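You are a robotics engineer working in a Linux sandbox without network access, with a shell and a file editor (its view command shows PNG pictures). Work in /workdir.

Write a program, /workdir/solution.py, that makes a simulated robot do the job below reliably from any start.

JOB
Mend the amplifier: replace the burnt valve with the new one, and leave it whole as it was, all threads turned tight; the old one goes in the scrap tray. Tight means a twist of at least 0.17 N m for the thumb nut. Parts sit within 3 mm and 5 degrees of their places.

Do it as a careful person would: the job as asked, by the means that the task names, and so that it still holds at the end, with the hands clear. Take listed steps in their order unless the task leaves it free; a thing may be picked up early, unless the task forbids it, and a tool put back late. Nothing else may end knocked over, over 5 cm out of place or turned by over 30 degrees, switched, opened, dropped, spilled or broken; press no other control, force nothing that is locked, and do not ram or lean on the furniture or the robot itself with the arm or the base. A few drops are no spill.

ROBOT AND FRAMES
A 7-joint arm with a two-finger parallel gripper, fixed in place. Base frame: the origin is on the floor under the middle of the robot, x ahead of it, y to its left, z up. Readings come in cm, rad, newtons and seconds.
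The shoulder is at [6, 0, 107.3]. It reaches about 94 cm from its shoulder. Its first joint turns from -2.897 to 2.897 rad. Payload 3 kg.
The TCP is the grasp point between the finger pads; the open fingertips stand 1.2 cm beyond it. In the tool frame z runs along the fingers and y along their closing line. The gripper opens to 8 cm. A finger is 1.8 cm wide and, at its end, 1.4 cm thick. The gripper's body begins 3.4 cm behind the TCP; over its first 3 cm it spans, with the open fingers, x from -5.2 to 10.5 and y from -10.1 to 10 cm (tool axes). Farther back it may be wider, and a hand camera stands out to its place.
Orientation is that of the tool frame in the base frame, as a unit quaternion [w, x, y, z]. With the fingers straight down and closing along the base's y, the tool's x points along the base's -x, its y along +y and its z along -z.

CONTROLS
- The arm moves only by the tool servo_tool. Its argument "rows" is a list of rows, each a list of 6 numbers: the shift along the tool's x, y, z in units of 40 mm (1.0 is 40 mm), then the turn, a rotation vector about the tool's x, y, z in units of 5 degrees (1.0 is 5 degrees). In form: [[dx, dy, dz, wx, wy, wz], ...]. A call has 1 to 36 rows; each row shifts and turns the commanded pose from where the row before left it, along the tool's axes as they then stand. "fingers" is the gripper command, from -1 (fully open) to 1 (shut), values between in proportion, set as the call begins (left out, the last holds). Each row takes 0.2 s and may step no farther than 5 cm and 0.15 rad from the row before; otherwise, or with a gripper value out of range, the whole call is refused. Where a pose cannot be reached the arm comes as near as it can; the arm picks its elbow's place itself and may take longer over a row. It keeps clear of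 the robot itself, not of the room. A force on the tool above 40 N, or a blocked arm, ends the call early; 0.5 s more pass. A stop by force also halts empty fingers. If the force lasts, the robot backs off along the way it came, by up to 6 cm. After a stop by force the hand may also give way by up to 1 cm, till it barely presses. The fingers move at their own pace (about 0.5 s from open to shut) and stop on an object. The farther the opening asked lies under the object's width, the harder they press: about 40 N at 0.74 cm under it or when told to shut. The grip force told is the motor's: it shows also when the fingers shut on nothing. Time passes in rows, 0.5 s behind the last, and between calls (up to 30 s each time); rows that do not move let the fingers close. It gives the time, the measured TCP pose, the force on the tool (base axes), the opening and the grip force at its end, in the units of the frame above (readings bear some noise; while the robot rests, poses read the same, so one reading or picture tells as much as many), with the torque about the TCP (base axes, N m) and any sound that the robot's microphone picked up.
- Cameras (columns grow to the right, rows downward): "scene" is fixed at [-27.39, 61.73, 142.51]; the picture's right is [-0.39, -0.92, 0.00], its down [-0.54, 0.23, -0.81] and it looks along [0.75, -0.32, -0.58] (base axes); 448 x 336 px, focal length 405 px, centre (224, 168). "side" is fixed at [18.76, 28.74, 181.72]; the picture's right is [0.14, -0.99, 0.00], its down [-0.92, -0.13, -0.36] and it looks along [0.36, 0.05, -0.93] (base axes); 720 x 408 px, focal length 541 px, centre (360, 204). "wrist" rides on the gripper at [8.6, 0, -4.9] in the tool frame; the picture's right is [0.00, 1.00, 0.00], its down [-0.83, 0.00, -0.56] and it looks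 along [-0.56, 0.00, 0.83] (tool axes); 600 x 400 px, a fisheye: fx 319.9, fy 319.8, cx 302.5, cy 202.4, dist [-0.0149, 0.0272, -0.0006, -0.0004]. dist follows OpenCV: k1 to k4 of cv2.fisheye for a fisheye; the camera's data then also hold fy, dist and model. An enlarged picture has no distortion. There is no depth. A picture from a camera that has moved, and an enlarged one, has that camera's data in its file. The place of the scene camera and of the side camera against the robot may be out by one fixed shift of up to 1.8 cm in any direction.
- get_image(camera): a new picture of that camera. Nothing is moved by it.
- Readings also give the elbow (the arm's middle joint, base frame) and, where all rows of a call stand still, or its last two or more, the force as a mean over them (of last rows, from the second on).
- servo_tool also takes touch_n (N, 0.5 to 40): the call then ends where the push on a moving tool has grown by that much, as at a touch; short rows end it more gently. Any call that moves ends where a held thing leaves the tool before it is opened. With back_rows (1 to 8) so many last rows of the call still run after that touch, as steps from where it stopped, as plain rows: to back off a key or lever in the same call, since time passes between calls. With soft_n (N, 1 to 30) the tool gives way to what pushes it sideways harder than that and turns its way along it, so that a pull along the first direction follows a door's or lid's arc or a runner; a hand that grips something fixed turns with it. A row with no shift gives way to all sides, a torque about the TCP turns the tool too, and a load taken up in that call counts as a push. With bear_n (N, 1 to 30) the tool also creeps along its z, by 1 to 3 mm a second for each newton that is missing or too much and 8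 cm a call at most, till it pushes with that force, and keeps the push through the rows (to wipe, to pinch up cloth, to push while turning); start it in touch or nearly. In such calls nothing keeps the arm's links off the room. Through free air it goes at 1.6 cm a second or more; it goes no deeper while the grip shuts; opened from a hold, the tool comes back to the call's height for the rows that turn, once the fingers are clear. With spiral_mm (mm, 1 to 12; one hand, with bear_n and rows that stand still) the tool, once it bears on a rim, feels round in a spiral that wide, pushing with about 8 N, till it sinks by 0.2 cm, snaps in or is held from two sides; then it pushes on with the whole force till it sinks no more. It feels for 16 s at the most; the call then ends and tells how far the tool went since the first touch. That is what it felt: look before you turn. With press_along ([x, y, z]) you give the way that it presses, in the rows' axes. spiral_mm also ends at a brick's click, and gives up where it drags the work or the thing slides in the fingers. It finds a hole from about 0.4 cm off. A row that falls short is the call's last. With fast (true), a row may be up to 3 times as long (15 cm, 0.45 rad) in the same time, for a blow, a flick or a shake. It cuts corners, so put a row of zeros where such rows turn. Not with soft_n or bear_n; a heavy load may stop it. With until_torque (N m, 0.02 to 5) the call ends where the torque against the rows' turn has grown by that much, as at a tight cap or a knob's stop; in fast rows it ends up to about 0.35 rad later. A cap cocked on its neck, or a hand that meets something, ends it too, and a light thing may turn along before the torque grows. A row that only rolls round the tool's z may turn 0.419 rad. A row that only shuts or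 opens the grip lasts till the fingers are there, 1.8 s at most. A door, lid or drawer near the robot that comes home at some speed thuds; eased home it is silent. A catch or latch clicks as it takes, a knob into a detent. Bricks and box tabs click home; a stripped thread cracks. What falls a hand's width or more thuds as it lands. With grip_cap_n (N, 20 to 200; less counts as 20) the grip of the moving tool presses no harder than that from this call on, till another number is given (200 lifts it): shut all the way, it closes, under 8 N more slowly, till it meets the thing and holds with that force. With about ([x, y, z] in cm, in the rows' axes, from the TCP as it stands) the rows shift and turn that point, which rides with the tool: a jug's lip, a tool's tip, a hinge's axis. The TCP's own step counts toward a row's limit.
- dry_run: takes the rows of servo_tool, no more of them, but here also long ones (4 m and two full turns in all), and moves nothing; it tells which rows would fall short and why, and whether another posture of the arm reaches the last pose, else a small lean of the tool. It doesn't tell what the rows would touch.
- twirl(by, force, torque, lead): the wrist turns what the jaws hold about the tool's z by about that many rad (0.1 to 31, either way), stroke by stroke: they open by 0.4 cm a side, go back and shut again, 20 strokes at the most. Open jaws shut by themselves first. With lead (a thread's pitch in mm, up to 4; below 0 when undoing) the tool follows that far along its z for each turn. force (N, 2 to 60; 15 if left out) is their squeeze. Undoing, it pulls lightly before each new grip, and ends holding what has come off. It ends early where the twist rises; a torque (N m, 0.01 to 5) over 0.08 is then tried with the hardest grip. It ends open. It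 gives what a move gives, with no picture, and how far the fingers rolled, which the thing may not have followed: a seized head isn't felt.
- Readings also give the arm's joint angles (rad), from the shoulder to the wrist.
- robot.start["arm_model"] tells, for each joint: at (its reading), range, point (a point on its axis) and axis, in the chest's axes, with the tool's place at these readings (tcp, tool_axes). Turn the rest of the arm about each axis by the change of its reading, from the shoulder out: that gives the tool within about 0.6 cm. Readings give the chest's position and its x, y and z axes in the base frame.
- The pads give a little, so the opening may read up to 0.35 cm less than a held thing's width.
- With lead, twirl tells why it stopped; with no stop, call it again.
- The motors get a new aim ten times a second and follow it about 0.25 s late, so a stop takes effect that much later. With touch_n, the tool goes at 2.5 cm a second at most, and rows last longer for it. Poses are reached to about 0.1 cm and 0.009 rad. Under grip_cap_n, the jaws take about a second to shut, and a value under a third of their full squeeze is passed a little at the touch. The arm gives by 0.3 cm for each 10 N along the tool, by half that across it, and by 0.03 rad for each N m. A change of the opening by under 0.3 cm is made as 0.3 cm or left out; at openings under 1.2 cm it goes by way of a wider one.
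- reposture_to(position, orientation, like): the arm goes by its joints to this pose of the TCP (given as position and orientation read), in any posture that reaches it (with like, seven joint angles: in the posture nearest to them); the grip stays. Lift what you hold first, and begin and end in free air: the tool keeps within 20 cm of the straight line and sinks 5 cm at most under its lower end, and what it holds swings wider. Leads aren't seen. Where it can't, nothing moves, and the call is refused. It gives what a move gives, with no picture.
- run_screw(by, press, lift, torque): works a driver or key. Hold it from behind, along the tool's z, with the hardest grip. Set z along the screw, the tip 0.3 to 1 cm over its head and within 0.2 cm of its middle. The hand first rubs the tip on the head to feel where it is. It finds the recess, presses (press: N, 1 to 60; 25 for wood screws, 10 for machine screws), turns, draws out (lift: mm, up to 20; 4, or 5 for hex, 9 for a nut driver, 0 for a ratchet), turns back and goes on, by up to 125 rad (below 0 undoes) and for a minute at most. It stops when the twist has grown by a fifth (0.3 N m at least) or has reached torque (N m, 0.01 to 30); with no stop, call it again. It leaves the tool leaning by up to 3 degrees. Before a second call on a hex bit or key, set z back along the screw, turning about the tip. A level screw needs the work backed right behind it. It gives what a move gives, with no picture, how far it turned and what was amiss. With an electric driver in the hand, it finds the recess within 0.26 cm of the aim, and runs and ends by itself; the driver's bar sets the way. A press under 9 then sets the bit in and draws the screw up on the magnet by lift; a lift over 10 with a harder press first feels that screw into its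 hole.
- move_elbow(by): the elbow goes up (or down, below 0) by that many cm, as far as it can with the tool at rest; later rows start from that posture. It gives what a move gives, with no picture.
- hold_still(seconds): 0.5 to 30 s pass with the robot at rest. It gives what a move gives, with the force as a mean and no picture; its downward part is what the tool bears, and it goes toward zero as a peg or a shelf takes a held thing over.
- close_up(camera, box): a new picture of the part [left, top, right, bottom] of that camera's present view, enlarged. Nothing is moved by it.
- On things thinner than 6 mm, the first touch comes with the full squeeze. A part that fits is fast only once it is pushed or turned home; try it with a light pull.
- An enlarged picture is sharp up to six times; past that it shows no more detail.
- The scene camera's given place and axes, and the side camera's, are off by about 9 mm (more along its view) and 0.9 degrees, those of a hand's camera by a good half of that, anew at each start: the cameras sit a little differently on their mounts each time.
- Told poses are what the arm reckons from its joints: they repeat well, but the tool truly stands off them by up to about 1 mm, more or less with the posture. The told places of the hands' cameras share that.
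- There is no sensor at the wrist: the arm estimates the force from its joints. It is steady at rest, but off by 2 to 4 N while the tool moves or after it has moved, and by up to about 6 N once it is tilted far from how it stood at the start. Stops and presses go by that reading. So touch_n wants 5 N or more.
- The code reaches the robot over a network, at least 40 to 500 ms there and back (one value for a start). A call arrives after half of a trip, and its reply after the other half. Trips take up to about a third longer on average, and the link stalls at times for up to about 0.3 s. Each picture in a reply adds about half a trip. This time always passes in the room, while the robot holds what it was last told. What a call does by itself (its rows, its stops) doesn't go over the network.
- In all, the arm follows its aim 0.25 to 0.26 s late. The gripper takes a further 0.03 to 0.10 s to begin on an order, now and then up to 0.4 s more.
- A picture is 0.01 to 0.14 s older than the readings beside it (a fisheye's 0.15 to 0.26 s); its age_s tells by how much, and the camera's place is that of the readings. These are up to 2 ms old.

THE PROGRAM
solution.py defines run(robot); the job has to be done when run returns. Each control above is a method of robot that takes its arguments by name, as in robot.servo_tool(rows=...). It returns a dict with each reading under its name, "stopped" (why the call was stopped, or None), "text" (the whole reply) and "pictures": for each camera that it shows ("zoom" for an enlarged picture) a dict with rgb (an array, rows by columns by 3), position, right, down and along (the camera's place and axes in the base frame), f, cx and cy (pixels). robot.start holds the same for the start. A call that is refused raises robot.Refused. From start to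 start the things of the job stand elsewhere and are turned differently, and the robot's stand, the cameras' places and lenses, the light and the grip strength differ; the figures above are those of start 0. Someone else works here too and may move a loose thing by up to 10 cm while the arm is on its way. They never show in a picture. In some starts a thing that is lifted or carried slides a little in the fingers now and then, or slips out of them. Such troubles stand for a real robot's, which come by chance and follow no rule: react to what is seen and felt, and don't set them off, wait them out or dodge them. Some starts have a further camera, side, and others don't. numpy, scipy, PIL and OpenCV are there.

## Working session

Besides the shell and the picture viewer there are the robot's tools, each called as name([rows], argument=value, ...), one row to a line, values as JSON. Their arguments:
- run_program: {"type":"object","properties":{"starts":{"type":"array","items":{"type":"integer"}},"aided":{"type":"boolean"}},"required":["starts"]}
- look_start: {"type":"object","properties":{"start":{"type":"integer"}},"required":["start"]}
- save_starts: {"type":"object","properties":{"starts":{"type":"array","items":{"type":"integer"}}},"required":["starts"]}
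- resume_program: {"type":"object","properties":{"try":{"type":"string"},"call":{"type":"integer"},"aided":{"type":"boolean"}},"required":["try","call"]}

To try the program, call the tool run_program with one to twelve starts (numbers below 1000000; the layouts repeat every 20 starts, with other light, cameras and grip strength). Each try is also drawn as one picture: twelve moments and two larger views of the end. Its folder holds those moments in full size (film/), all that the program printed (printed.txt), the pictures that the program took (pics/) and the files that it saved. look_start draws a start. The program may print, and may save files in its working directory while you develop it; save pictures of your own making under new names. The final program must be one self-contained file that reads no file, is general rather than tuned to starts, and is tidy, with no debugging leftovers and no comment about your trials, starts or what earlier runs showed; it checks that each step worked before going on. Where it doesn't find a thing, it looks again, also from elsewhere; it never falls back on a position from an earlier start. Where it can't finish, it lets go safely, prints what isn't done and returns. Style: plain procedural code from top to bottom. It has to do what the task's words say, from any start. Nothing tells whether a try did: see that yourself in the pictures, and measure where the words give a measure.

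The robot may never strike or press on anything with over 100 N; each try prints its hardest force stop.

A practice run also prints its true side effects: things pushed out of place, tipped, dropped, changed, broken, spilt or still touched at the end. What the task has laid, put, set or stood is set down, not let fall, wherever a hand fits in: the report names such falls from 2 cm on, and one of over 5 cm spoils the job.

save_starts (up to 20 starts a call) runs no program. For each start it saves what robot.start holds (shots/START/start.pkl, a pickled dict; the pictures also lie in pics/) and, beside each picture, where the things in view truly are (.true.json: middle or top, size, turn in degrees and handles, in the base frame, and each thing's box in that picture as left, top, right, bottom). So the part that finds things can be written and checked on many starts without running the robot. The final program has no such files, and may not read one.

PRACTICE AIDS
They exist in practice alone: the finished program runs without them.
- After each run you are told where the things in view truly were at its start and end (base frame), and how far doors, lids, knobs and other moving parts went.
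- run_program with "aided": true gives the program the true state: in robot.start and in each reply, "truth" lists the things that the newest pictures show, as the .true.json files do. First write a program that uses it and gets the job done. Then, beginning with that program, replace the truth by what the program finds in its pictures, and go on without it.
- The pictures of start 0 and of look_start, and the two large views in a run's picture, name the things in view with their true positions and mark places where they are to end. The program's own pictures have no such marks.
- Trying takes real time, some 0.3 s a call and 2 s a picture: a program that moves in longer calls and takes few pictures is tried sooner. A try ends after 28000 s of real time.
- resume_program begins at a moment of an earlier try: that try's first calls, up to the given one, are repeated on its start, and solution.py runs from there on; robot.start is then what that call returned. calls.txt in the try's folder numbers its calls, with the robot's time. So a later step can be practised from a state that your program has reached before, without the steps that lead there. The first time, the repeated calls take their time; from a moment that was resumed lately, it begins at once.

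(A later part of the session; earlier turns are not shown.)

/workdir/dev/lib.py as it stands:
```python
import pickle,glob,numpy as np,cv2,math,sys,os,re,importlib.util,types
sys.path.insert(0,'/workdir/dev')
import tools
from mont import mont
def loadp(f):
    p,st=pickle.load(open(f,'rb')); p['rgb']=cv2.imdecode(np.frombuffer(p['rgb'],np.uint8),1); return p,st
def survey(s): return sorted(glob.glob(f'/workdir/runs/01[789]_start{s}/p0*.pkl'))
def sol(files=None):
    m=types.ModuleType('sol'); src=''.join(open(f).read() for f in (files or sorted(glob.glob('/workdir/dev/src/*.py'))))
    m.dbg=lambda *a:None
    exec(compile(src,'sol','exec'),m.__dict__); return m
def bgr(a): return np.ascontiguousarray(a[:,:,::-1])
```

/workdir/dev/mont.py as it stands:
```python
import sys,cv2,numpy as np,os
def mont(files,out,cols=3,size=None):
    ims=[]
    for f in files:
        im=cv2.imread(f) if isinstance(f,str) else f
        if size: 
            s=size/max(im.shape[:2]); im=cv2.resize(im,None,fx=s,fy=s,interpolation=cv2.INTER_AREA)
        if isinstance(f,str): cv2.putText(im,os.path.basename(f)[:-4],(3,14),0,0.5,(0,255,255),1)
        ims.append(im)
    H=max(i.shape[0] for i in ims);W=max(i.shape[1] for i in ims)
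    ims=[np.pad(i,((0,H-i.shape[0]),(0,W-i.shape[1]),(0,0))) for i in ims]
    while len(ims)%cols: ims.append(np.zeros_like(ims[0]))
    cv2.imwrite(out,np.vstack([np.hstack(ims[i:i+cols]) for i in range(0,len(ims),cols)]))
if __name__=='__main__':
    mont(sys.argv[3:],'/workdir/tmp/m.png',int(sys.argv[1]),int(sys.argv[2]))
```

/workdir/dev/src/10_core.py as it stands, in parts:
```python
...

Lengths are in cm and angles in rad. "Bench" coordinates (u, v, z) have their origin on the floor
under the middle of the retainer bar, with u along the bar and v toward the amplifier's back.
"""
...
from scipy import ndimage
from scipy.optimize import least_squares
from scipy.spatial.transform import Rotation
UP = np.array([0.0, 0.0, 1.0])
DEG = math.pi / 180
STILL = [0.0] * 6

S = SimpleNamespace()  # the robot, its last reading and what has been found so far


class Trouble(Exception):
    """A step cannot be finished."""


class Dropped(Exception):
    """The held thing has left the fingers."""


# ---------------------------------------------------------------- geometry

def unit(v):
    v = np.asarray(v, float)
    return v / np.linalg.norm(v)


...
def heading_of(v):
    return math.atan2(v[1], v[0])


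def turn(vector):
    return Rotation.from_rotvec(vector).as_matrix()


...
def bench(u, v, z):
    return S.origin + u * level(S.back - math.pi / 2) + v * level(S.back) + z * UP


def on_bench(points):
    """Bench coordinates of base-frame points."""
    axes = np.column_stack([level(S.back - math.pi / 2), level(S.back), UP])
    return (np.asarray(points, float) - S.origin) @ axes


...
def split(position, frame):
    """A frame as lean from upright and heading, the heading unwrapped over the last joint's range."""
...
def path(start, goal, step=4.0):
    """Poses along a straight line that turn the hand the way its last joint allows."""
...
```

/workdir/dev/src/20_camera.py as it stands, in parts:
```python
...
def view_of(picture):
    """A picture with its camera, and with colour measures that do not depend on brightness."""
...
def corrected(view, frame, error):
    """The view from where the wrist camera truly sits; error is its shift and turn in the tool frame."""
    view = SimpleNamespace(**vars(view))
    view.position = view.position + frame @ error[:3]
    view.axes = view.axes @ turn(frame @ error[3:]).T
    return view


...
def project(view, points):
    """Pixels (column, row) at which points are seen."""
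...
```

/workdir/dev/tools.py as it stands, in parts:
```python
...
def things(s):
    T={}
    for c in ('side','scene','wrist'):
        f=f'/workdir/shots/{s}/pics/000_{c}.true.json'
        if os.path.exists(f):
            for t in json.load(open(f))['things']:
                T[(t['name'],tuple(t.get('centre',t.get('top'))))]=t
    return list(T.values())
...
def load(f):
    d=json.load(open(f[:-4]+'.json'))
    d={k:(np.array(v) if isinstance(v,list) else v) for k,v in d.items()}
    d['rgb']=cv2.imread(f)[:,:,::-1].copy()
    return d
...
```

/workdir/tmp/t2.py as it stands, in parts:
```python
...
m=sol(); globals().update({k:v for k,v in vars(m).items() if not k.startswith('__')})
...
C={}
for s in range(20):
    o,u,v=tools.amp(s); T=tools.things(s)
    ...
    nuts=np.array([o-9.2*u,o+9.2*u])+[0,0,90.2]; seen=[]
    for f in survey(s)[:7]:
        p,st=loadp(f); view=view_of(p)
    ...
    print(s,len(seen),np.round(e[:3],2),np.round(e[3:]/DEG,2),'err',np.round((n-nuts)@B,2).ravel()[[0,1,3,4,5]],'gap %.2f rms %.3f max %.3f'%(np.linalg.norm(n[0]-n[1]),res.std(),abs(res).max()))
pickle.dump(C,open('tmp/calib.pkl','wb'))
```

run_program(starts=[12,10], aided=true)

```text
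start 12: the program ran to its end; ended at 63 s after 48 calls; force stops 0; side effects: none; picture: runs/021_start12/film.png
truly, at the start (base frame, cm): retainer bar middle [63.9, 43.3, 88.4], turned -45.0 degrees; valve middle [61.3, 45.9, 83.2], turned -45.0 degrees; valve middle [40.8, 62.2, 75.5], turned 21.0 degrees; thumb nut middle [57.3, 49.9, 89.5], turned -45.0 degrees; thumb nut middle [70.4, 36.8, 89.5], turned -45.0 degrees; burnt valve middle [66.4, 40.8, 83.2], turned -45.0 degrees; scrap tray top [81.5, 24.3, 74.4], turned -45.0 degrees
truly, at the end (base frame, cm): retainer bar middle [63.9, 43.3, 88.4], turned -45.0 degrees; valve middle [61.3, 45.9, 83.2], turned -45.0 degrees; valve middle [40.8, 62.2, 75.5], turned 21.0 degrees; thumb nut middle [57.3, 49.9, 89.5], turned -45.0 degrees; thumb nut middle [70.4, 36.8, 89.5], turned -45.0 degrees; burnt valve middle [66.4, 40.8, 83.2], turned -45.0 degrees; scrap tray top [81.5, 24.3, 74.4], turned -45.0 degrees; valve amplifier middle [66.2, 45.7, 82.1], turned -45.0 degrees; valve holder middle [46.5, 56.7, 75.1], turned -60.0 degrees; scrap tray middle [81.5, 24.3, 75.5], turned -45.0 degrees

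start 10: the program ran to its end; ended at 61 s after 48 calls; force stops 0; side effects: none; picture: runs/021_start10/film.png
truly, at the start (base frame, cm): retainer bar middle [56.8, 29.2, 88.4], turned -45.0 degrees; valve middle [54.2, 31.7, 83.2], turned -45.0 degrees; valve middle [36.2, 29.5, 75.5], turned -60.0 degrees; thumb nut middle [50.3, 35.7, 89.5], turned -45.0 degrees; thumb nut middle [63.3, 22.7, 89.5], turned -45.0 degrees; burnt valve middle [59.3, 26.7, 83.2], turned -45.0 degrees; scrap tray top [74.5, 10.1, 74.4], turned -45.0 degrees
truly, at the end (base frame, cm): retainer bar middle [56.8, 29.2, 88.4], turned -45.0 degrees; valve middle [54.2, 31.7, 83.2], turned -45.0 degrees; valve middle [36.2, 29.5, 75.5], turned -60.0 degrees; thumb nut middle [50.3, 35.7, 89.5], turned -45.0 degrees; thumb nut middle [63.3, 22.7, 89.5], turned -45.0 degrees; burnt valve middle [59.3, 26.7, 83.2], turned -45.0 degrees; scrap tray top [74.5, 10.1, 74.4], turned -45.0 degrees; valve amplifier middle [59.1, 31.5, 82.1], turned -45.0 degrees; valve holder middle [32.2, 34.2, 75.1], turned -49.0 degrees; scrap tray middle [74.5, 10.1, 75.5], turned -45.0 degrees
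```

```bash
cd /workdir && sed -n 7,31p runs/021_start12/log.txt | grep -v get_image | cut -c1-150 | sed 's/hold_s {.seconds.: 0.5}//; s/ w7.99 g0//' ; python3 - <<'EOF'
src=open('tmp/t2.py').read().replace("for s in range(20):","for s in (12,10):").replace("pickle.dump(C,open('tmp/calib.pkl','wb'))","").replace("survey(s)","sorted(glob.glob(f'runs/021_start{s}/p*.pkl'))")
exec(src)
mont([bgr(loadp(f)[0]['rgb']) for s in (12,10) for f in sorted(glob.glob(f'runs/021_start{s}/p*.pkl'))[7:]],'tmp/m.png',4,450)
EOF
```

```text
   #7 8s servo_ {'rows': 4} -> [-0.0, -0.95, 99.0] F[-1.0, -0.1, -0.4] Mz0.11 w8.01 g0 q[0.57, 0.59, 0.09, 1.43, -0.05, 1.12, -0.12]   []
   #8 9s  -> [0.01, -1.0, 98.99] F[-0.9, 0.4, -1.1] Mz0.15 w8.01 g0 q[0.57, 0.59, 0.09, 1.44, -0.05, 1.12, -0.12]   []
   #9 10s  -> [0.01, -1.0, 98.98] F[-0.9, 0.4, -1.1] Mz0.16 w8.01 g0 q[0.57, 0.59, 0.09, 1.44, -0.05, 1.12, -0.12]   []
   #10 11s  -> [0.01, -1.0, 98.98] F[-0.9, 0.3, -1.1] Mz0.15 w8.01 g0 q[0.57, 0.59, 0.09, 1.44, -0.05, 1.12, -0.12]   []
   #12 14s servo_ {'rows': 12} -> [-3.34, 0.01, 101.07] F[0.6, 0.0, -1.0] Mz0.01 w8.01 g0 q[0.79, 0.6, -0.14, 1.37, 0.09, 1.18, 1.43]   []
   #13 16s  -> [-3.37, 0.0, 101.07] F[0.2, -0.2, -1.1] Mz0.05 w8.01 g0 q[0.79, 0.6, -0.14, 1.38, 0.09, 1.18, 1.43]   []
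   #14 17s  -> [-3.37, 0.0, 101.07] F[0.2, -0.1, -1.0] Mz0.04 w8.01 g0 q[0.79, 0.6, -0.14, 1.38, 0.09, 1.18, 1.43]   []
   #15 18s  -> [-3.37, 0.0, 101.07] F[0.2, -0.1, -1.0] Mz0.05 w8.01 g0 q[0.79, 0.6, -0.14, 1.38, 0.09, 1.18, 1.43]   []
   #17 20s servo_ {'rows': 7} -> [-5.98, 0.0, 98.02] F[-0.6, 0.3, -0.6] Mz0.17 w8.01 g0 q[0.96, 0.53, -0.22, 1.64, -0.26, 0.83, 1.21]   []
   #18 21s  -> [-6.01, -0.0, 98.06] F[-0.4, 0.0, -0.6] Mz0.15 w8.01 g0 q[0.96, 0.53, -0.22, 1.64, -0.26, 0.83, 1.21]   []
   #19 22s  -> [-6.01, -0.0, 98.06] F[-0.4, 0.0, -0.6] Mz0.14 w8.01 g0 q[0.96, 0.53, -0.22, 1.64, -0.26, 0.83, 1.21]   []
   #20 23s  -> [-6.01, -0.0, 98.06] F[-0.4, 0.0, -0.6] Mz0.15 w8.01 g0 q[0.96, 0.53, -0.22, 1.64, -0.26, 0.83, 1.21]   []
   #22 28s servo_ {'rows': 22} -> [3.43, -0.05, 101.02] F[0.1, 0.2, -0.5] Mz0.09 w8.01 g0 q[0.36, 0.65, 0.32, 1.31, -0.21, 1.21, -1.66]   []
   #23 30s  -> [3.44, -0.05, 101.01] F[0.2, 0.1, -0.2] Mz0.09 w8.01 g0 q[0.36, 0.65, 0.32, 1.31, -0.21, 1.21, -1.66]   []
   #24 31s  -> [3.44, -0.06, 101.0] F[0.2, 0.1, -0.2] Mz0.08 w8.01 g0 q[0.36, 0.65, 0.32, 1.31, -0.21, 1.21, -1.66]   []
   #25 32s  -> [3.44, -0.05, 101.0] F[0.3, 0.1, -0.2] Mz0.09 w8.01 g0 q[0.36, 0.65, 0.32, 1.31, -0.21, 1.21, -1.66]   []
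   #27 34s servo_ {'rows': 9} -> [0.01, 0.02, 100.04] F[-0.4, -0.6, -0.9] Mz0.01 w8.01 g0 q[0.26, 0.68, 0.53, 1.35, -0.35, 1.21, -2.76]   []
   #28 35s  -> [0.01, 0.01, 100.06] F[-0.4, -0.2, -0.8] Mz0.00 w8.01 g0 q[0.26, 0.68, 0.53, 1.35, -0.35, 1.2, -2.75]   []
   #29 36s  -> [0.01, 0.01, 100.05] F[-0.4, -0.2, -0.8] Mz0.01 w8.01 g0 q[0.26, 0.68, 0.53, 1.35, -0.35, 1.2, -2.75]   []
   #30 38s  -> [0.01, 0.01, 100.05] F[-0.3, -0.3, -0.8] Mz0.00 w8.01 g0 q[0.26, 0.68, 0.53, 1.35, -0.35, 1.2, -2.75]   []
12 13 [-0.35 -0.22 -0.51] [ 0.06 -0.    0.33] err [-0.15  0.01 -0.19  0.01 -0.08] gap 18.36 rms 0.016 max 0.037
10 14 [-0.61 -0.58  0.63] [-0.4  -0.54 -0.69] err [-0.15  0.   -0.08  0.05 -0.27] gap 18.47 rms 0.026 max 0.077
```

View /workdir/tmp/m.png

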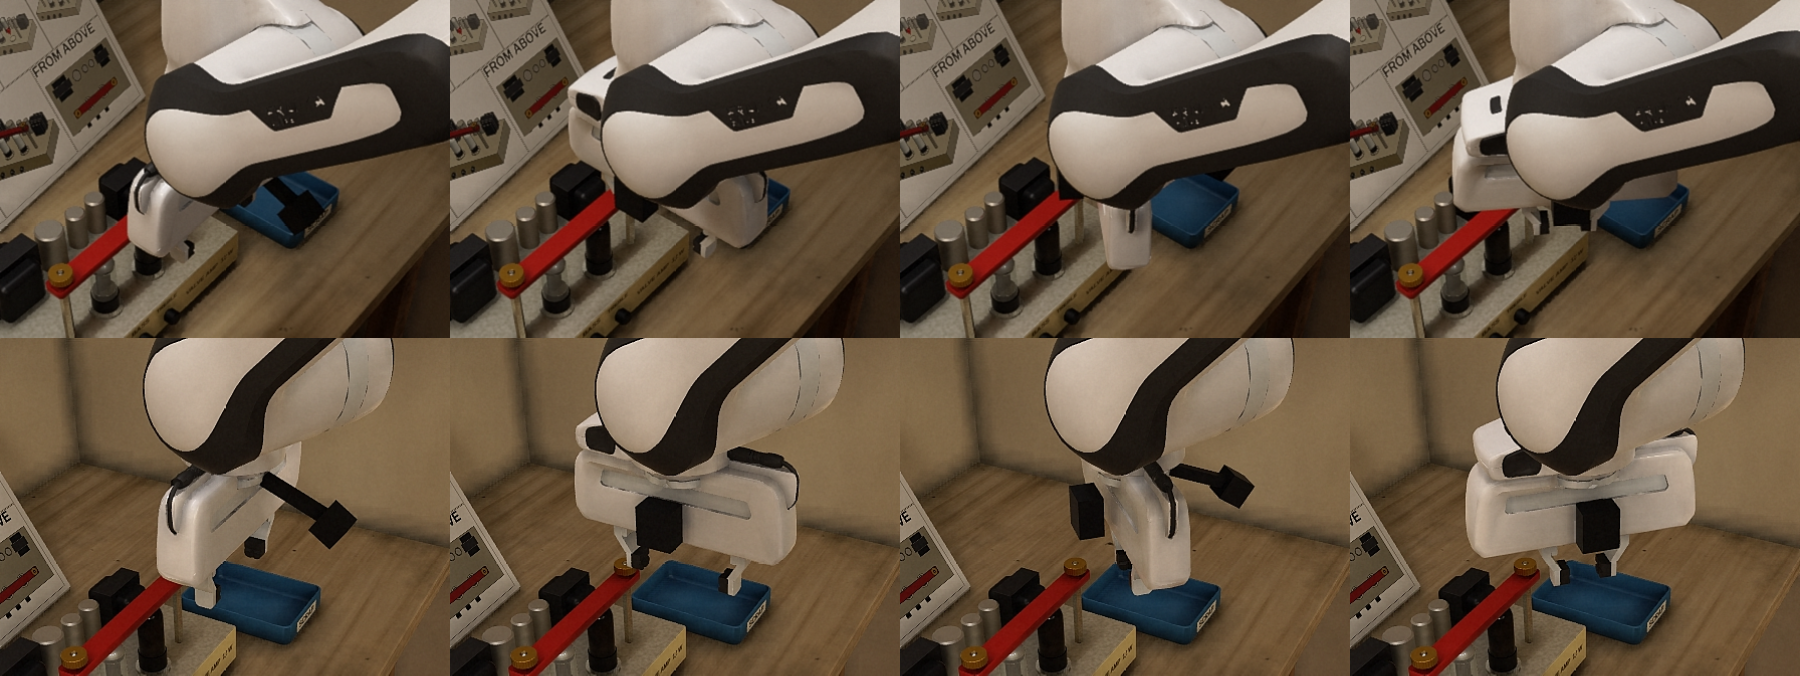

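```bash
cd /workdir && cat > tmp/t4.py <<'EOF'
import sys; sys.path.insert(0,'dev')
from lib import *
m=sol(); globals().update({k:v for k,v in vars(m).items() if not k.startswith('__')})
C=pickle.load(open('tmp/calib.pkl','rb'))
BOX=[(-15,15,-4.2,12.5,74,79.5),(-13.6,-5.6,5.2,11.2,79.5,86.5),(7.6,13.6,5.8,11,79.5,85),(-5,6.6,6.6,10.2,79.5,87),(-8.2,3.6,-5.9,-4.2,75.6,77.8)]
ims=[]
for s,i in ((4,1),(4,2),(4,6),(13,9),(4,8),(4,7)):
    e,n=C[s]; p,st=loadp(survey(s)[i]); v=corrected(view_of(p),st['frame'],e)
    S.origin=st['origin']; S.back=st['back']
    im=cv2.resize(bgr(p['rgb']),None,fx=1.5,fy=1.5,interpolation=cv2.INTER_CUBIC)
    for b in BOX:
        for z in b[4:]:
            cs=[(b[0],b[2]),(b[1],b[2]),(b[1],b[3]),(b[0],b[3]),(b[0],b[2])]
            P=np.array([bench(*(np.array(cs[k])*(1-t)+np.array(cs[k+1])*t),z) for k in range(4) for t in np.linspace(0,1,12)])
            cv2.polylines(im,[((project(v,P)+.5)*1.5-.5).round().astype(np.int32)],False,(0,255,0) if z==b[5] else (255,0,255),1)
    ims.append(im)
mont(ims,'tmp/m.png',2)
EOF
python3 tmp/t4.py
```

```text
(no output)
```

View /workdir/tmp/m.png

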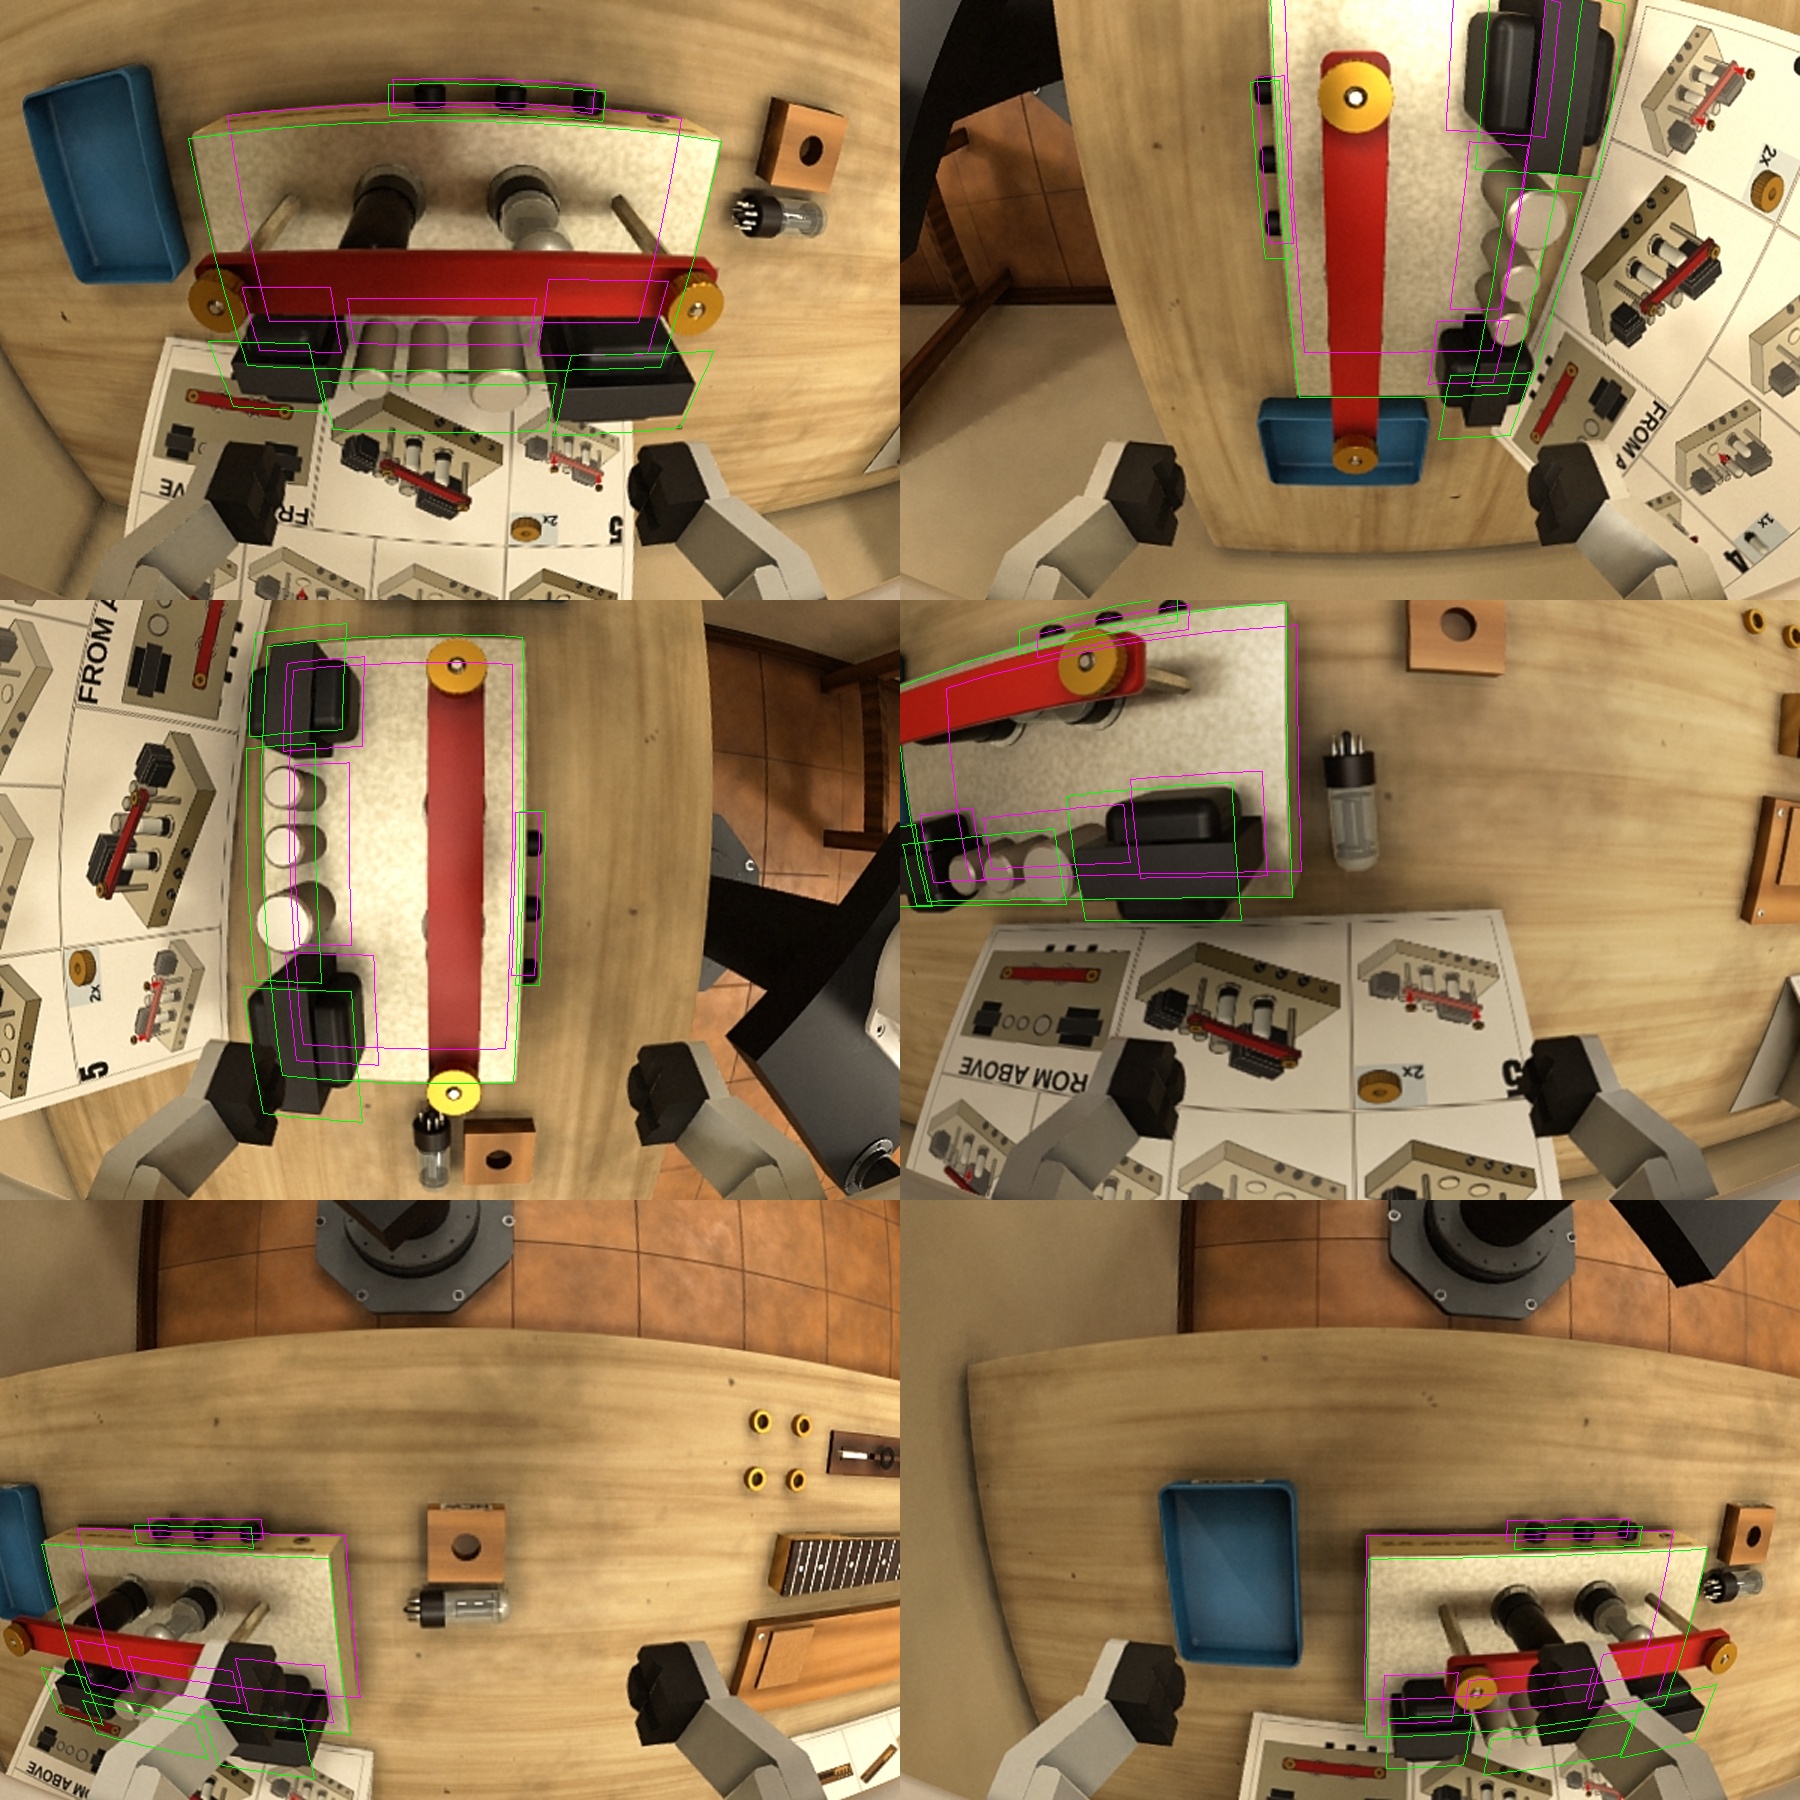

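```bash
cd /workdir
cat > dev/src/05_sizes.py <<'EOF'
EOF
rm dev/src/05_sizes.py
python3 - <<'EOF'
s=open('dev/src/10_core.py').read()
s=s.replace('''have their origin on the floor
under the middle''','''have their origin on the table
under the middle''')
s=s.replace('''STILL = [0.0] * 6
''','''STILL = [0.0] * 6

# The amplifier, with heights over the table. A box is (low corner, high corner).
STUD_U, SOCKET_U = 9.2, 3.6
CHASSIS_TOP, VALVE_TOP, BAR_TOP, NUT_TOP = 5.5, 13.7, 14.9, 16.2
AMPLIFIER = [((-15, -4.2, 0), (15, 12.5, CHASSIS_TOP)),
             ((-8.2, -5.9, 1.6), (3.6, -4.2, 3.8)),  # knobs
             ((-13.6, 5.7, 5.5), (-5.4, 12.2, 12.4)), ((7.2, 6, 5.5), (13.4, 12, 11)),  # transformers
             ((-5, 7.2, 5.5), (6.6, 11, 12.5)),  # capacitors
             ((-9.6, -0.4, 5.5), (-8.8, 0.4, 16.3)), ((8.8, -0.4, 5.5), (9.6, 0.4, 16.3))]  # studs

# The loose things. Places on a valve are counted from its middle toward its pins.
VALVE_END, VALVE_NECK, VALVE_FOOT, GLASS_RADIUS, BASE_RADIUS = 4.55, 0.95, 3.15, 1.45, 1.6
NUT_RADIUS, NUT_HEIGHT = 1.25, 1.3
BAR_SIZE, HOLDER_SIZE, TRAY_SIZE = (21.2, 2.4, 1.0), (6.0, 6.0, 2.2), (16.0, 11.0, 3.0)
''')
open('dev/src/10_core.py','w').write(s)
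EOF
cat > dev/src/20_camera.py <<'EOF'


# ---------------------------------------------------------------- pictures

def view_of(picture):
    """A picture's camera, and measures of its colours that do not depend on the light's strength."""
    logs = np.log(cv2.GaussianBlur(picture["rgb"].astype(np.float32), (0, 0), 0.8) + 4)
    warm, cool = logs[..., 0] - logs[..., 1], logs[..., 2] - logs[..., 1]
    return SimpleNamespace(
        position=np.array(picture["position"], float),
        axes=np.array([picture["right"], picture["down"], picture["along"]], float),
        focal=np.array([picture["f"], picture.get("fy", picture["f"])], float),
        centre=np.array([picture["cx"], picture["cy"]], float),
        dist=picture.get("dist"), hidden=np.zeros(warm.shape, np.uint8),
        colours={"red": ramp(warm, 0.4, 1.2),
                 "brass": ramp(-cool, 0.5, 1.1) * ramp(warm, 1.1, 0.6),
                 "orange": (warm + 0.5 * cool) / 0.1,
                 "grey": (cool - warm) / 0.3,
                 "blue": ramp(cool - warm, -0.3, 0.4),
                 "dark": -logs[..., 1] / 0.5})


def ramp(values, low, high):
    return np.clip((values - low) / (high - low), 0, 1)


def corrected(view, frame, error):
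    """The view from where the wrist camera truly sits; error is its shift and turn in the tool frame."""
    view = SimpleNamespace(**vars(view))
    view.position = view.position + frame @ error[:3]
    view.axes = view.axes @ turn(frame @ error[3:]).T
    return view


def bent(view, angle):
    return angle * np.polyval([*view.dist[::-1], 1.0], angle ** 2)


def project(view, points):
    """Pixels (column, row) at which points are seen."""
    seen = (points - view.position) @ view.axes.T
    off = np.maximum(np.hypot(seen[..., 0], seen[..., 1]), 1e-9)
    if view.dist is None:
        scale = 1 / np.maximum(seen[..., 2], 1e-3)
    else:
        scale = bent(view, np.minimum(np.arctan2(off, seen[..., 2]), 1.7)) / off
    return view.centre + view.focal * seen[..., :2] * scale[..., None]


def ray(view, pixel):
    flat = (np.asarray(pixel, float) - view.centre) / view.focal
    off = max(np.linalg.norm(flat), 1e-9)
    angle = math.atan(off)
    if view.dist is not None:
        angles = np.linspace(0, 1.5, 600)
        angle = np.interp(off, bent(view, angles), angles)
    return np.array([*(flat / off * math.sin(angle)), math.cos(angle)]) @ view.axes


def at_height(view, pixel, z):
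    way = ray(view, pixel)
    return view.position + way * (z - view.position[2]) / way[2]


def sample(view, colour, points):
    """A colour measure where points are seen; NaN where they are hidden or out of the picture."""
    where = np.moveaxis(project(view, points), -1, 0)[::-1]
    values = ndimage.map_coordinates(view.colours[colour], where, order=1, cval=np.nan)
    return np.where(ndimage.map_coordinates(view.hidden, where, order=0), np.nan, values)


def hide(view, points):
    """Leave out the part of the picture that a convex body covers."""
    pixels = np.clip(project(view, points), -1e4, 1e4).astype(np.int32)
    cv2.fillConvexPoly(view.hidden, cv2.convexHull(pixels), 1)


def blobs(mask, least):
    """The connected parts of a mask, largest first, each as an array of (row, column)."""
    labels, _ = ndimage.label(mask)
    parts = [np.argwhere(labels[box] == i + 1) + [box[0].start, box[1].start]
             for i, box in enumerate(ndimage.find_objects(labels))]
    return sorted((part for part in parts if len(part) >= least), key=len, reverse=True)


def square(half, step):
    """A level grid of offsets."""
    ticks = step * np.arange(-round(half / step), round(half / step) + 1)
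    return np.stack([*np.meshgrid(ticks, ticks, indexing="ij"), np.zeros((len(ticks),) * 2)], axis=-1)


def box_points(low, high, step=0.7):
    """Points all over the faces of a box."""
    ticks = [np.linspace(a, b, math.ceil((b - a) / step) + 1) for a, b in zip(low, high)]
    points = np.stack(np.meshgrid(*ticks), axis=-1).reshape(-1, 3)
    return points[(np.isclose(points, low) | np.isclose(points, high)).any(axis=1)]


# ---------------------------------------------------------------- outlines
# An outline is a list of edges (colour, points, normals): the colour is stronger against the normals.

def arc(colour, x, radius, count, span=(0, 2 * math.pi), inward=False):
    angles = span[0] + (np.arange(count) + 0.5) * (span[1] - span[0]) / count
    normals = np.column_stack([np.cos(angles), np.sin(angles), 0 * angles])
    return colour, [x, 0, 0] + radius * normals, -normals if inward else normals


def line(colour, start, end, count):
    """A straight edge with the colour on its left."""
    start, end = np.array([*start, 0.0]), np.array([*end, 0.0])
    shares = (np.arange(count)[:, None] + 0.5) / count
    return colour, start + shares * (end - start), np.tile(np.cross(unit(end - start), UP), (count, 1))


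def oblong(colour, size, counts):
    x, y = size[0] / 2, size[1] / 2
    return [line(colour, (-0.9 * x, -y), (0.9 * x, -y), counts[0]),
            line(colour, (0.9 * x, y), (-0.9 * x, y), counts[0]),
            line(colour, (x, -0.7 * y), (x, 0.7 * y), counts[1]),
            line(colour, (-x, 0.7 * y), (-x, -0.7 * y), counts[1])]


def valve_outline(glass):
    dome = GLASS_RADIUS - VALVE_END
    return [line(glass, (dome, -GLASS_RADIUS), (VALVE_NECK, -GLASS_RADIUS), 9),
            line(glass, (VALVE_NECK, GLASS_RADIUS), (dome, GLASS_RADIUS), 9),
            arc(glass, dome, GLASS_RADIUS, 8, (math.pi / 2, 1.5 * math.pi)),
            line("dark", (VALVE_NECK, -BASE_RADIUS), (VALVE_FOOT, -BASE_RADIUS), 4),
            line("dark", (VALVE_FOOT, BASE_RADIUS), (VALVE_NECK, BASE_RADIUS), 4),
            line("dark", (VALVE_FOOT, 0.9), (VALVE_FOOT, 1.5), 2),
            line("dark", (VALVE_FOOT, -1.5), (VALVE_FOOT, -0.9), 2)]


# Each thing as seen from above: its outline, that outline's height, and the turn that repeats it.
LOOKS = {
    "new valve": (valve_outline("grey") + [line("dark", (VALVE_NECK, 1.3), (VALVE_NECK, -1.3), 6)],
                  1.55, 2 * math.pi),
    "old valve": (valve_outline("dark"), 1.55, 2 * math.pi),
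    "holder": (oblong("orange", HOLDER_SIZE, (8, 8)), HOLDER_SIZE[2], math.pi / 2),
    "tray": (oblong("blue", TRAY_SIZE, (12, 8)), TRAY_SIZE[2], math.pi),
    "bar": (oblong("red", BAR_SIZE, (14, 5)), BAR_SIZE[2], math.pi),
    "nut": ([arc("brass", 0, NUT_RADIUS, 24)], NUT_HEIGHT, 0),
}


def contrast(view, outline, position, frame, gap):
    """How well an outline at a pose fits the picture: about 1 for a perfect fit."""
    steps = []
    for colour, points, normals in outline:
        inner, outer = sample(view, colour, position + np.array([points - gap * normals,
                                                                 points + gap * normals]) @ frame.T)
        steps.append(np.tanh(1.5 * (inner - outer)))
    steps = np.concatenate(steps)
    return np.nansum(steps) / (0.4 * len(steps) + 0.6 * np.isfinite(steps).sum())


def climb(score, start, steps):
    """The nearest peak of a score, sought with first steps of the given sizes."""
    simplex = np.vstack([start, start + np.diag(steps)])
    return minimize(lambda x: -score(x), start, method="Nelder-Mead",
                    options={"initial_simplex": simplex, "xatol": 0.003, "fatol": 1e-3}).x


def match(view, outline, repeat, centre, reach, allowed=None):
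    """The best place for a level outline within reach of a centre: position, heading and fit."""
    step, gap = 0.25, 0.35
    edge = math.ceil((max(np.linalg.norm(points, axis=1).max() for _, points, _ in outline) + gap) / step) + 1
    grid = centre + square(reach + edge * step, step)
    maps = {colour: sample(view, colour, grid).astype(np.float32) for colour, _, _ in outline}
    places = grid[edge:-edge, edge:-edge]
    size, best = len(places), (-1.0, centre, 0.0)
    barred = 0.0 if allowed is None else 2.0 * ~allowed(places)
    for heading in np.arange(0, repeat + 1e-6, min(0.2, 2.5 / edge)):
        frame, total, seen, count = turn(heading * UP), 0.0, 0.0, 0
        for colour, points, normals in outline:
            cells = np.array([points - gap * normals, points + gap * normals]) @ frame.T / step
            for (i, j, _), (k, m, _) in zip(*(np.round(cells).astype(int) + edge)):
                rise = maps[colour][i:i + size, j:j + size] - maps[colour][k:k + size, m:m + size]
                valid = np.isfinite(rise)
                total, seen, count = total + np.where(valid, np.tanh(1.5 * rise), 0), seen + valid, count + 1
        fits = total / (0.4 * count + 0.6 * seen) - barred
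        if fits.max() > best[0]:
            best = (fits.max(), places.reshape(-1, 3)[fits.argmax()], heading)

    def fit(x, gap):
        return contrast(view, outline, np.array([x[0], x[1], centre[2]]), turn(x[2] * UP), gap)

    x = np.array([*best[1][:2], best[2]])
    x = climb(lambda x: fit(x, 0.3) + fit(x, 0.15), x, [0.15, 0.15, 0.04])
    x = climb(lambda x: fit(x, 0.2) + fit(x, 0.08), x, [0.05, 0.05, 0.01])
    return np.array([x[0], x[1], centre[2]]), x[2], fit(x, 0.3)
EOF
sed -i 's/from scipy.optimize import least_squares/from scipy.optimize import least_squares, minimize/' dev/src/10_core.py
cat > tmp/t5.py <<'EOF'
import sys,time; sys.path.insert(0,'dev')
from lib import *
m=sol(); globals().update({k:v for k,v in vars(m).items() if not k.startswith('__')})
C=pickle.load(open('tmp/calib.pkl','rb'))
def prep(s,i):
    e,n=C[s]; p,st=loadp(survey(s)[i]); v=corrected(view_of(p),st['frame'],e)
    S.origin=n.mean(0)-[0,0,16.2]; S.back=heading_of(n[1]-n[0])+math.pi/2
    B=turn((S.back-math.pi/2)*UP)
    for lo,hi in AMPLIFIER+[((-10.6,-1.3,13.9),(10.6,1.3,16.3))]: hide(v,S.origin+box_points(np.array(lo)-.2,np.array(hi)+.2,3)@B.T)
    for sg in (-1,1):
        hide(v,st['position']+np.vstack([box_points((-1.1,3.8,-1),(1.1,5.7,1.4)),box_points((-1.3,3.9,-4),(1.3,6.9,-2.5))])*[1,sg,1]@st['frame'].T)
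    return v,st
t0=time.time()
for s in range(20):
    T=sum([loadp(f)[1]['truth'] for f in survey(s)],[]); row='%2d'%s
    for kind,name,off,idx in (('new valve','valve',-90,(8,9,7)),('holder','valve holder',0,(8,9,7)),('tray','scrap tray',90,(7,))):
        t=[t for t in T if t['name']==name and 'centre' in t and (name!='valve' or t['tilt']>45)][0]
        row+=' |'
        for i in idx:
            v,st=prep(s,i); o,z,rep=LOOKS[kind]
            c=at_height(v,(300,150),S.origin[2]+z)
            p,h,f=match(v,o,rep,c,22,lambda P:abs(on_bench(P)[...,1]+3)<17)
            d=(on_bench(p)-on_bench(t['centre']))[:2]; a=math.degrees((h-math.radians(t['yaw']+off)+rep/2)%rep-rep/2)
            row+=' %.2f'%f+('(%4.1f %4.1f %3.0f)'%(*d,a) if np.linalg.norm(d)<2 else '-')
    print(row)
print(time.time()-t0)
EOF
python3 tmp/t5.py
```

```text
 0 | 0.91( 0.2  0.1  -8) 0.93( 0.1  0.1 -10) 0.63- | 0.84( 0.1 -0.2  -0) 0.86(-0.0 -0.1  -1) 0.58- | 0.89(-0.1 -0.1  -0)
 1 | 0.90( 0.0 -0.0  -9) 0.94( 0.1  0.1 -10) 0.61- | 0.78( 0.1 -0.1   0) 0.76( 0.1 -0.1   0) 0.59- | 0.90(-0.2 -0.2  -0)
 2 | 0.86(-0.2 -0.0  -6) 0.95( 0.0 -0.0  -9) 0.81( 0.1 -0.2 -13) | 0.82( 0.1 -0.2   1) 0.59( 0.2 -0.2   2) 0.58- | 0.88(-0.1 -0.2  -0)
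 3 | 0.82( 0.2  0.0 -13) 0.93(-0.1  0.2 -10) 0.63- | 0.79( 0.1 -0.1  -1) 0.86(-0.1  0.0  -0) 0.60- | 0.89( 0.0 -0.2  -1)
 4 | 0.88( 0.1  0.0  -6) 0.93( 0.1  0.1  -9) 0.57- | 0.81( 0.1  0.0  -0) 0.88(-0.0  0.1   0) 0.54- | 0.89(-0.2 -0.2  -0)
 5 | 0.79( 0.2  0.2 -13) 0.94(-0.0  0.1 -10) 0.64- | 0.82(-0.1 -0.0  -1) 0.81(-0.1  0.1  -0) 0.61- | 0.90(-0.0 -0.2  -0)
 6 | 0.94(-0.0  0.0  -9) 0.96(-0.1  0.2  -9) 0.63- | 0.82( 0.2 -0.1  -1) 0.77( 0.2 -0.0  -0) 0.57- | 0.90( 0.1 -0.3  -1)
 7 | 0.94(-0.2  0.3  -9) 0.96(-0.1  0.1  -9) 0.58- | 0.84(-0.1 -0.0  -0) 0.89(-0.0 -0.0   0) 0.58- | 0.88( 0.0 -0.2  -0)
 8 | 0.82(-0.5  0.5  -9) 0.91(-0.2  0.1  -9) 0.56- | 0.80(-0.1 -0.0  -1) 0.81(-0.1 -0.1  -0) 0.61- | 0.88(-0.2 -0.2  -0)
 9 | 0.94(-0.1 -0.1 -10) 0.94( 0.0  0.1 -12) 0.62- | 0.69(-0.3 -0.1   3) 0.63(-0.3  0.1   3) 0.58- | 0.90(-0.0 -0.2  -1)
10 | 0.95(-0.2  0.0  -7) 0.90( 0.1  0.1  -8) 0.65- | 0.81(-0.0  0.0  -0) 0.80( 0.3  0.1   1) 0.68- | 0.87(-0.2 -0.2  -1)
11 | 0.85(-0.1  0.2 -12) 0.95(-0.1  0.1  -9) 0.63- | 0.70(-0.2 -0.2  -2) 0.81(-0.1  0.0   2) 0.61- | 0.87(-0.3 -0.1   0)
12 | 0.88(-0.3 -0.0 -171) 0.95(-0.1 -0.0 -170) 0.66- | 0.78(-0.1 -0.2   4) 0.87(-0.3 -0.0  -1) 0.52- | 0.88(-0.3 -0.0   0)
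13 | 0.80(-0.1  0.3  -6) 0.93(-0.0  0.0  -8) 0.59- | 0.76( 0.0 -0.1   0) 0.55( 0.1  0.1  -0) 0.56- | 0.88(-0.1 -0.2  -0)
14 | 0.95( 0.0  0.3  -7) 0.94(-0.1  0.2  -7) 0.58- | 0.86(-0.1  0.1   1) 0.89(-0.1  0.1  -0) 0.60( 1.0  0.0  -1) | 0.90(-0.2  0.1   0)
15 | 0.86(-0.2  0.1  -7) 0.96( 0.0  0.2 -10) 0.68- | 0.84(-0.1 -0.1  -2) 0.75(-0.1  0.2   0) 0.65- | 0.89(-0.2 -0.2  -0)
16 | 0.80(-0.1  0.3  -6) 0.94( 0.1  0.1 -10) 0.66- | 0.83( 0.0 -0.1   1) 0.87( 0.2 -0.0  -0) 0.59- | 0.90(-0.1 -0.2   0)
17 | 0.94(-0.2  0.1  -9) 0.96(-0.1  0.0  -8) 0.64- | 0.82(-0.2 -0.2  -0) 0.83( 0.1 -0.1  -0) 0.59- | 0.87(-0.2 -0.1   0)
18 | 0.88( 0.1  0.5 -10) 0.94(-0.0  0.2  -9) 0.59- | 0.79( 0.1 -0.1  -0) 0.87( 0.1 -0.0  -2) 0.53- | 0.89(-0.1 -0.2  -0)
19 | 0.87(-0.3  0.1  -4) 0.93(-0.2  0.1  -2) 0.60- | 0.87(-0.2 -0.0  -1) 0.90(-0.0 -0.0   0) 0.59- | 0.90(-0.2 -0.2  -0)
24.328586101531982
```

```bash
cd /workdir && python3 - <<'EOF'
s=open('dev/src/20_camera.py').read()
s=s.replace('''"holder": (oblong("orange", HOLDER_SIZE, (8, 8)), HOLDER_SIZE[2], math.pi / 2),''','''"holder": (oblong("orange", HOLDER_SIZE, (7, 7)) + [arc("dark", 0, BORE_RADIUS, 20)],
               HOLDER_SIZE[2], math.pi / 2),''')
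open('dev/src/20_camera.py','w').write(s)
s=open('dev/src/10_core.py').read()
s=s.replace("NUT_RADIUS, NUT_HEIGHT = 1.25, 1.3","NUT_RADIUS, NUT_HEIGHT, BORE_RADIUS = 1.25, 1.3, 1.15")
open('dev/src/10_core.py','w').write(s)
src=open('tmp/t5.py').read().split('t0=time')[0]
src+='''
ims=[]
for s in range(20):
    T=sum([loadp(f)[1]['truth'] for f in survey(s)],[]); row='%2d'%s
    for kind,name,off,idx in (('new valve','valve',-90,(9,)),('holder','valve holder',0,(7,8,9))):
        t=[t for t in T if t['name']==name and 'centre' in t and (name!='valve' or t['tilt']>45)][0]
        for i in idx:
            v,st=prep(s,i); o,z,rep=LOOKS[kind]
            c=at_height(v,(300,150),S.origin[2]+z)
            p,h,f=match(v,o,rep,c,22,lambda P:abs(on_bench(P)[...,1]+3)<17)
            d=(on_bench(p)-on_bench(t['centre']))[:2]
            if kind=='holder': row+=' %.2f'%f+('(%4.1f %4.1f)'%(*d,) if np.linalg.norm(d)<2 else '-')
        if s in (9,2,13,7,12,19):
            rgb=loadp(survey(s)[9])[0]['rgb']; g=p+square(5.5,0.03)@turn(h*UP).T; q=project(v,g).astype(np.float32)
            im=bgr(cv2.remap(rgb,q[...,0],q[...,1],cv2.INTER_CUBIC)); im=np.clip(im*1.5,0,255).astype(np.uint8)
            for c,P,N in o:
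                for x in P: cv2.circle(im,(int(183+x[1]/.03),int(183+x[0]/.03)),2,(0,255,0),-1)
            ims.append(im)
    print(row)
mont(ims,'tmp/m.png',4)
'''
exec(src)
EOF
```

```text
 0 0.44- 0.88( 0.1 -0.1) 0.91(-0.0 -0.1)
 1 0.43- 0.85( 0.1 -0.1) 0.87( 0.1 -0.0)
 2 0.50- 0.85( 0.1 -0.1) 0.74( 0.2 -0.1)
 3 0.41- 0.86( 0.1 -0.1) 0.91(-0.1  0.0)
 4 0.34- 0.86( 0.1  0.0) 0.91(-0.0  0.1)
 5 0.46- 0.87(-0.1  0.0) 0.85(-0.1  0.1)
 6 0.43- 0.87( 0.1 -0.0) 0.84( 0.2  0.1)
 7 0.43- 0.89(-0.1 -0.0) 0.92(-0.1 -0.0)
 8 0.41- 0.84(-0.2 -0.0) 0.88(-0.2 -0.0)
 9 0.69( 0.2  0.1) 0.84(-0.1 -0.0) 0.80( 0.0 -0.1)
10 0.44- 0.87(-0.1  0.0) 0.93( 0.2  0.1)
11 0.44- 0.82(-0.1 -0.1) 0.88(-0.0  0.1)
12 0.43- 0.86(-0.2 -0.2) 0.91(-0.2 -0.0)
13 0.39- 0.82( 0.1 -0.1) 0.72( 0.0  0.0)
14 0.49- 0.91(-0.1  0.1) 0.92(-0.1  0.1)
15 0.44- 0.88(-0.1 -0.1) 0.84(-0.0  0.2)
16 0.45- 0.87(-0.1 -0.0) 0.91( 0.1  0.0)
17 0.44- 0.86(-0.2 -0.1) 0.89(-0.0 -0.0)
18 0.36- 0.86( 0.0 -0.1) 0.91( 0.0 -0.0)
19 0.33- 0.91(-0.2 -0.0) 0.93(-0.1 -0.0)
```

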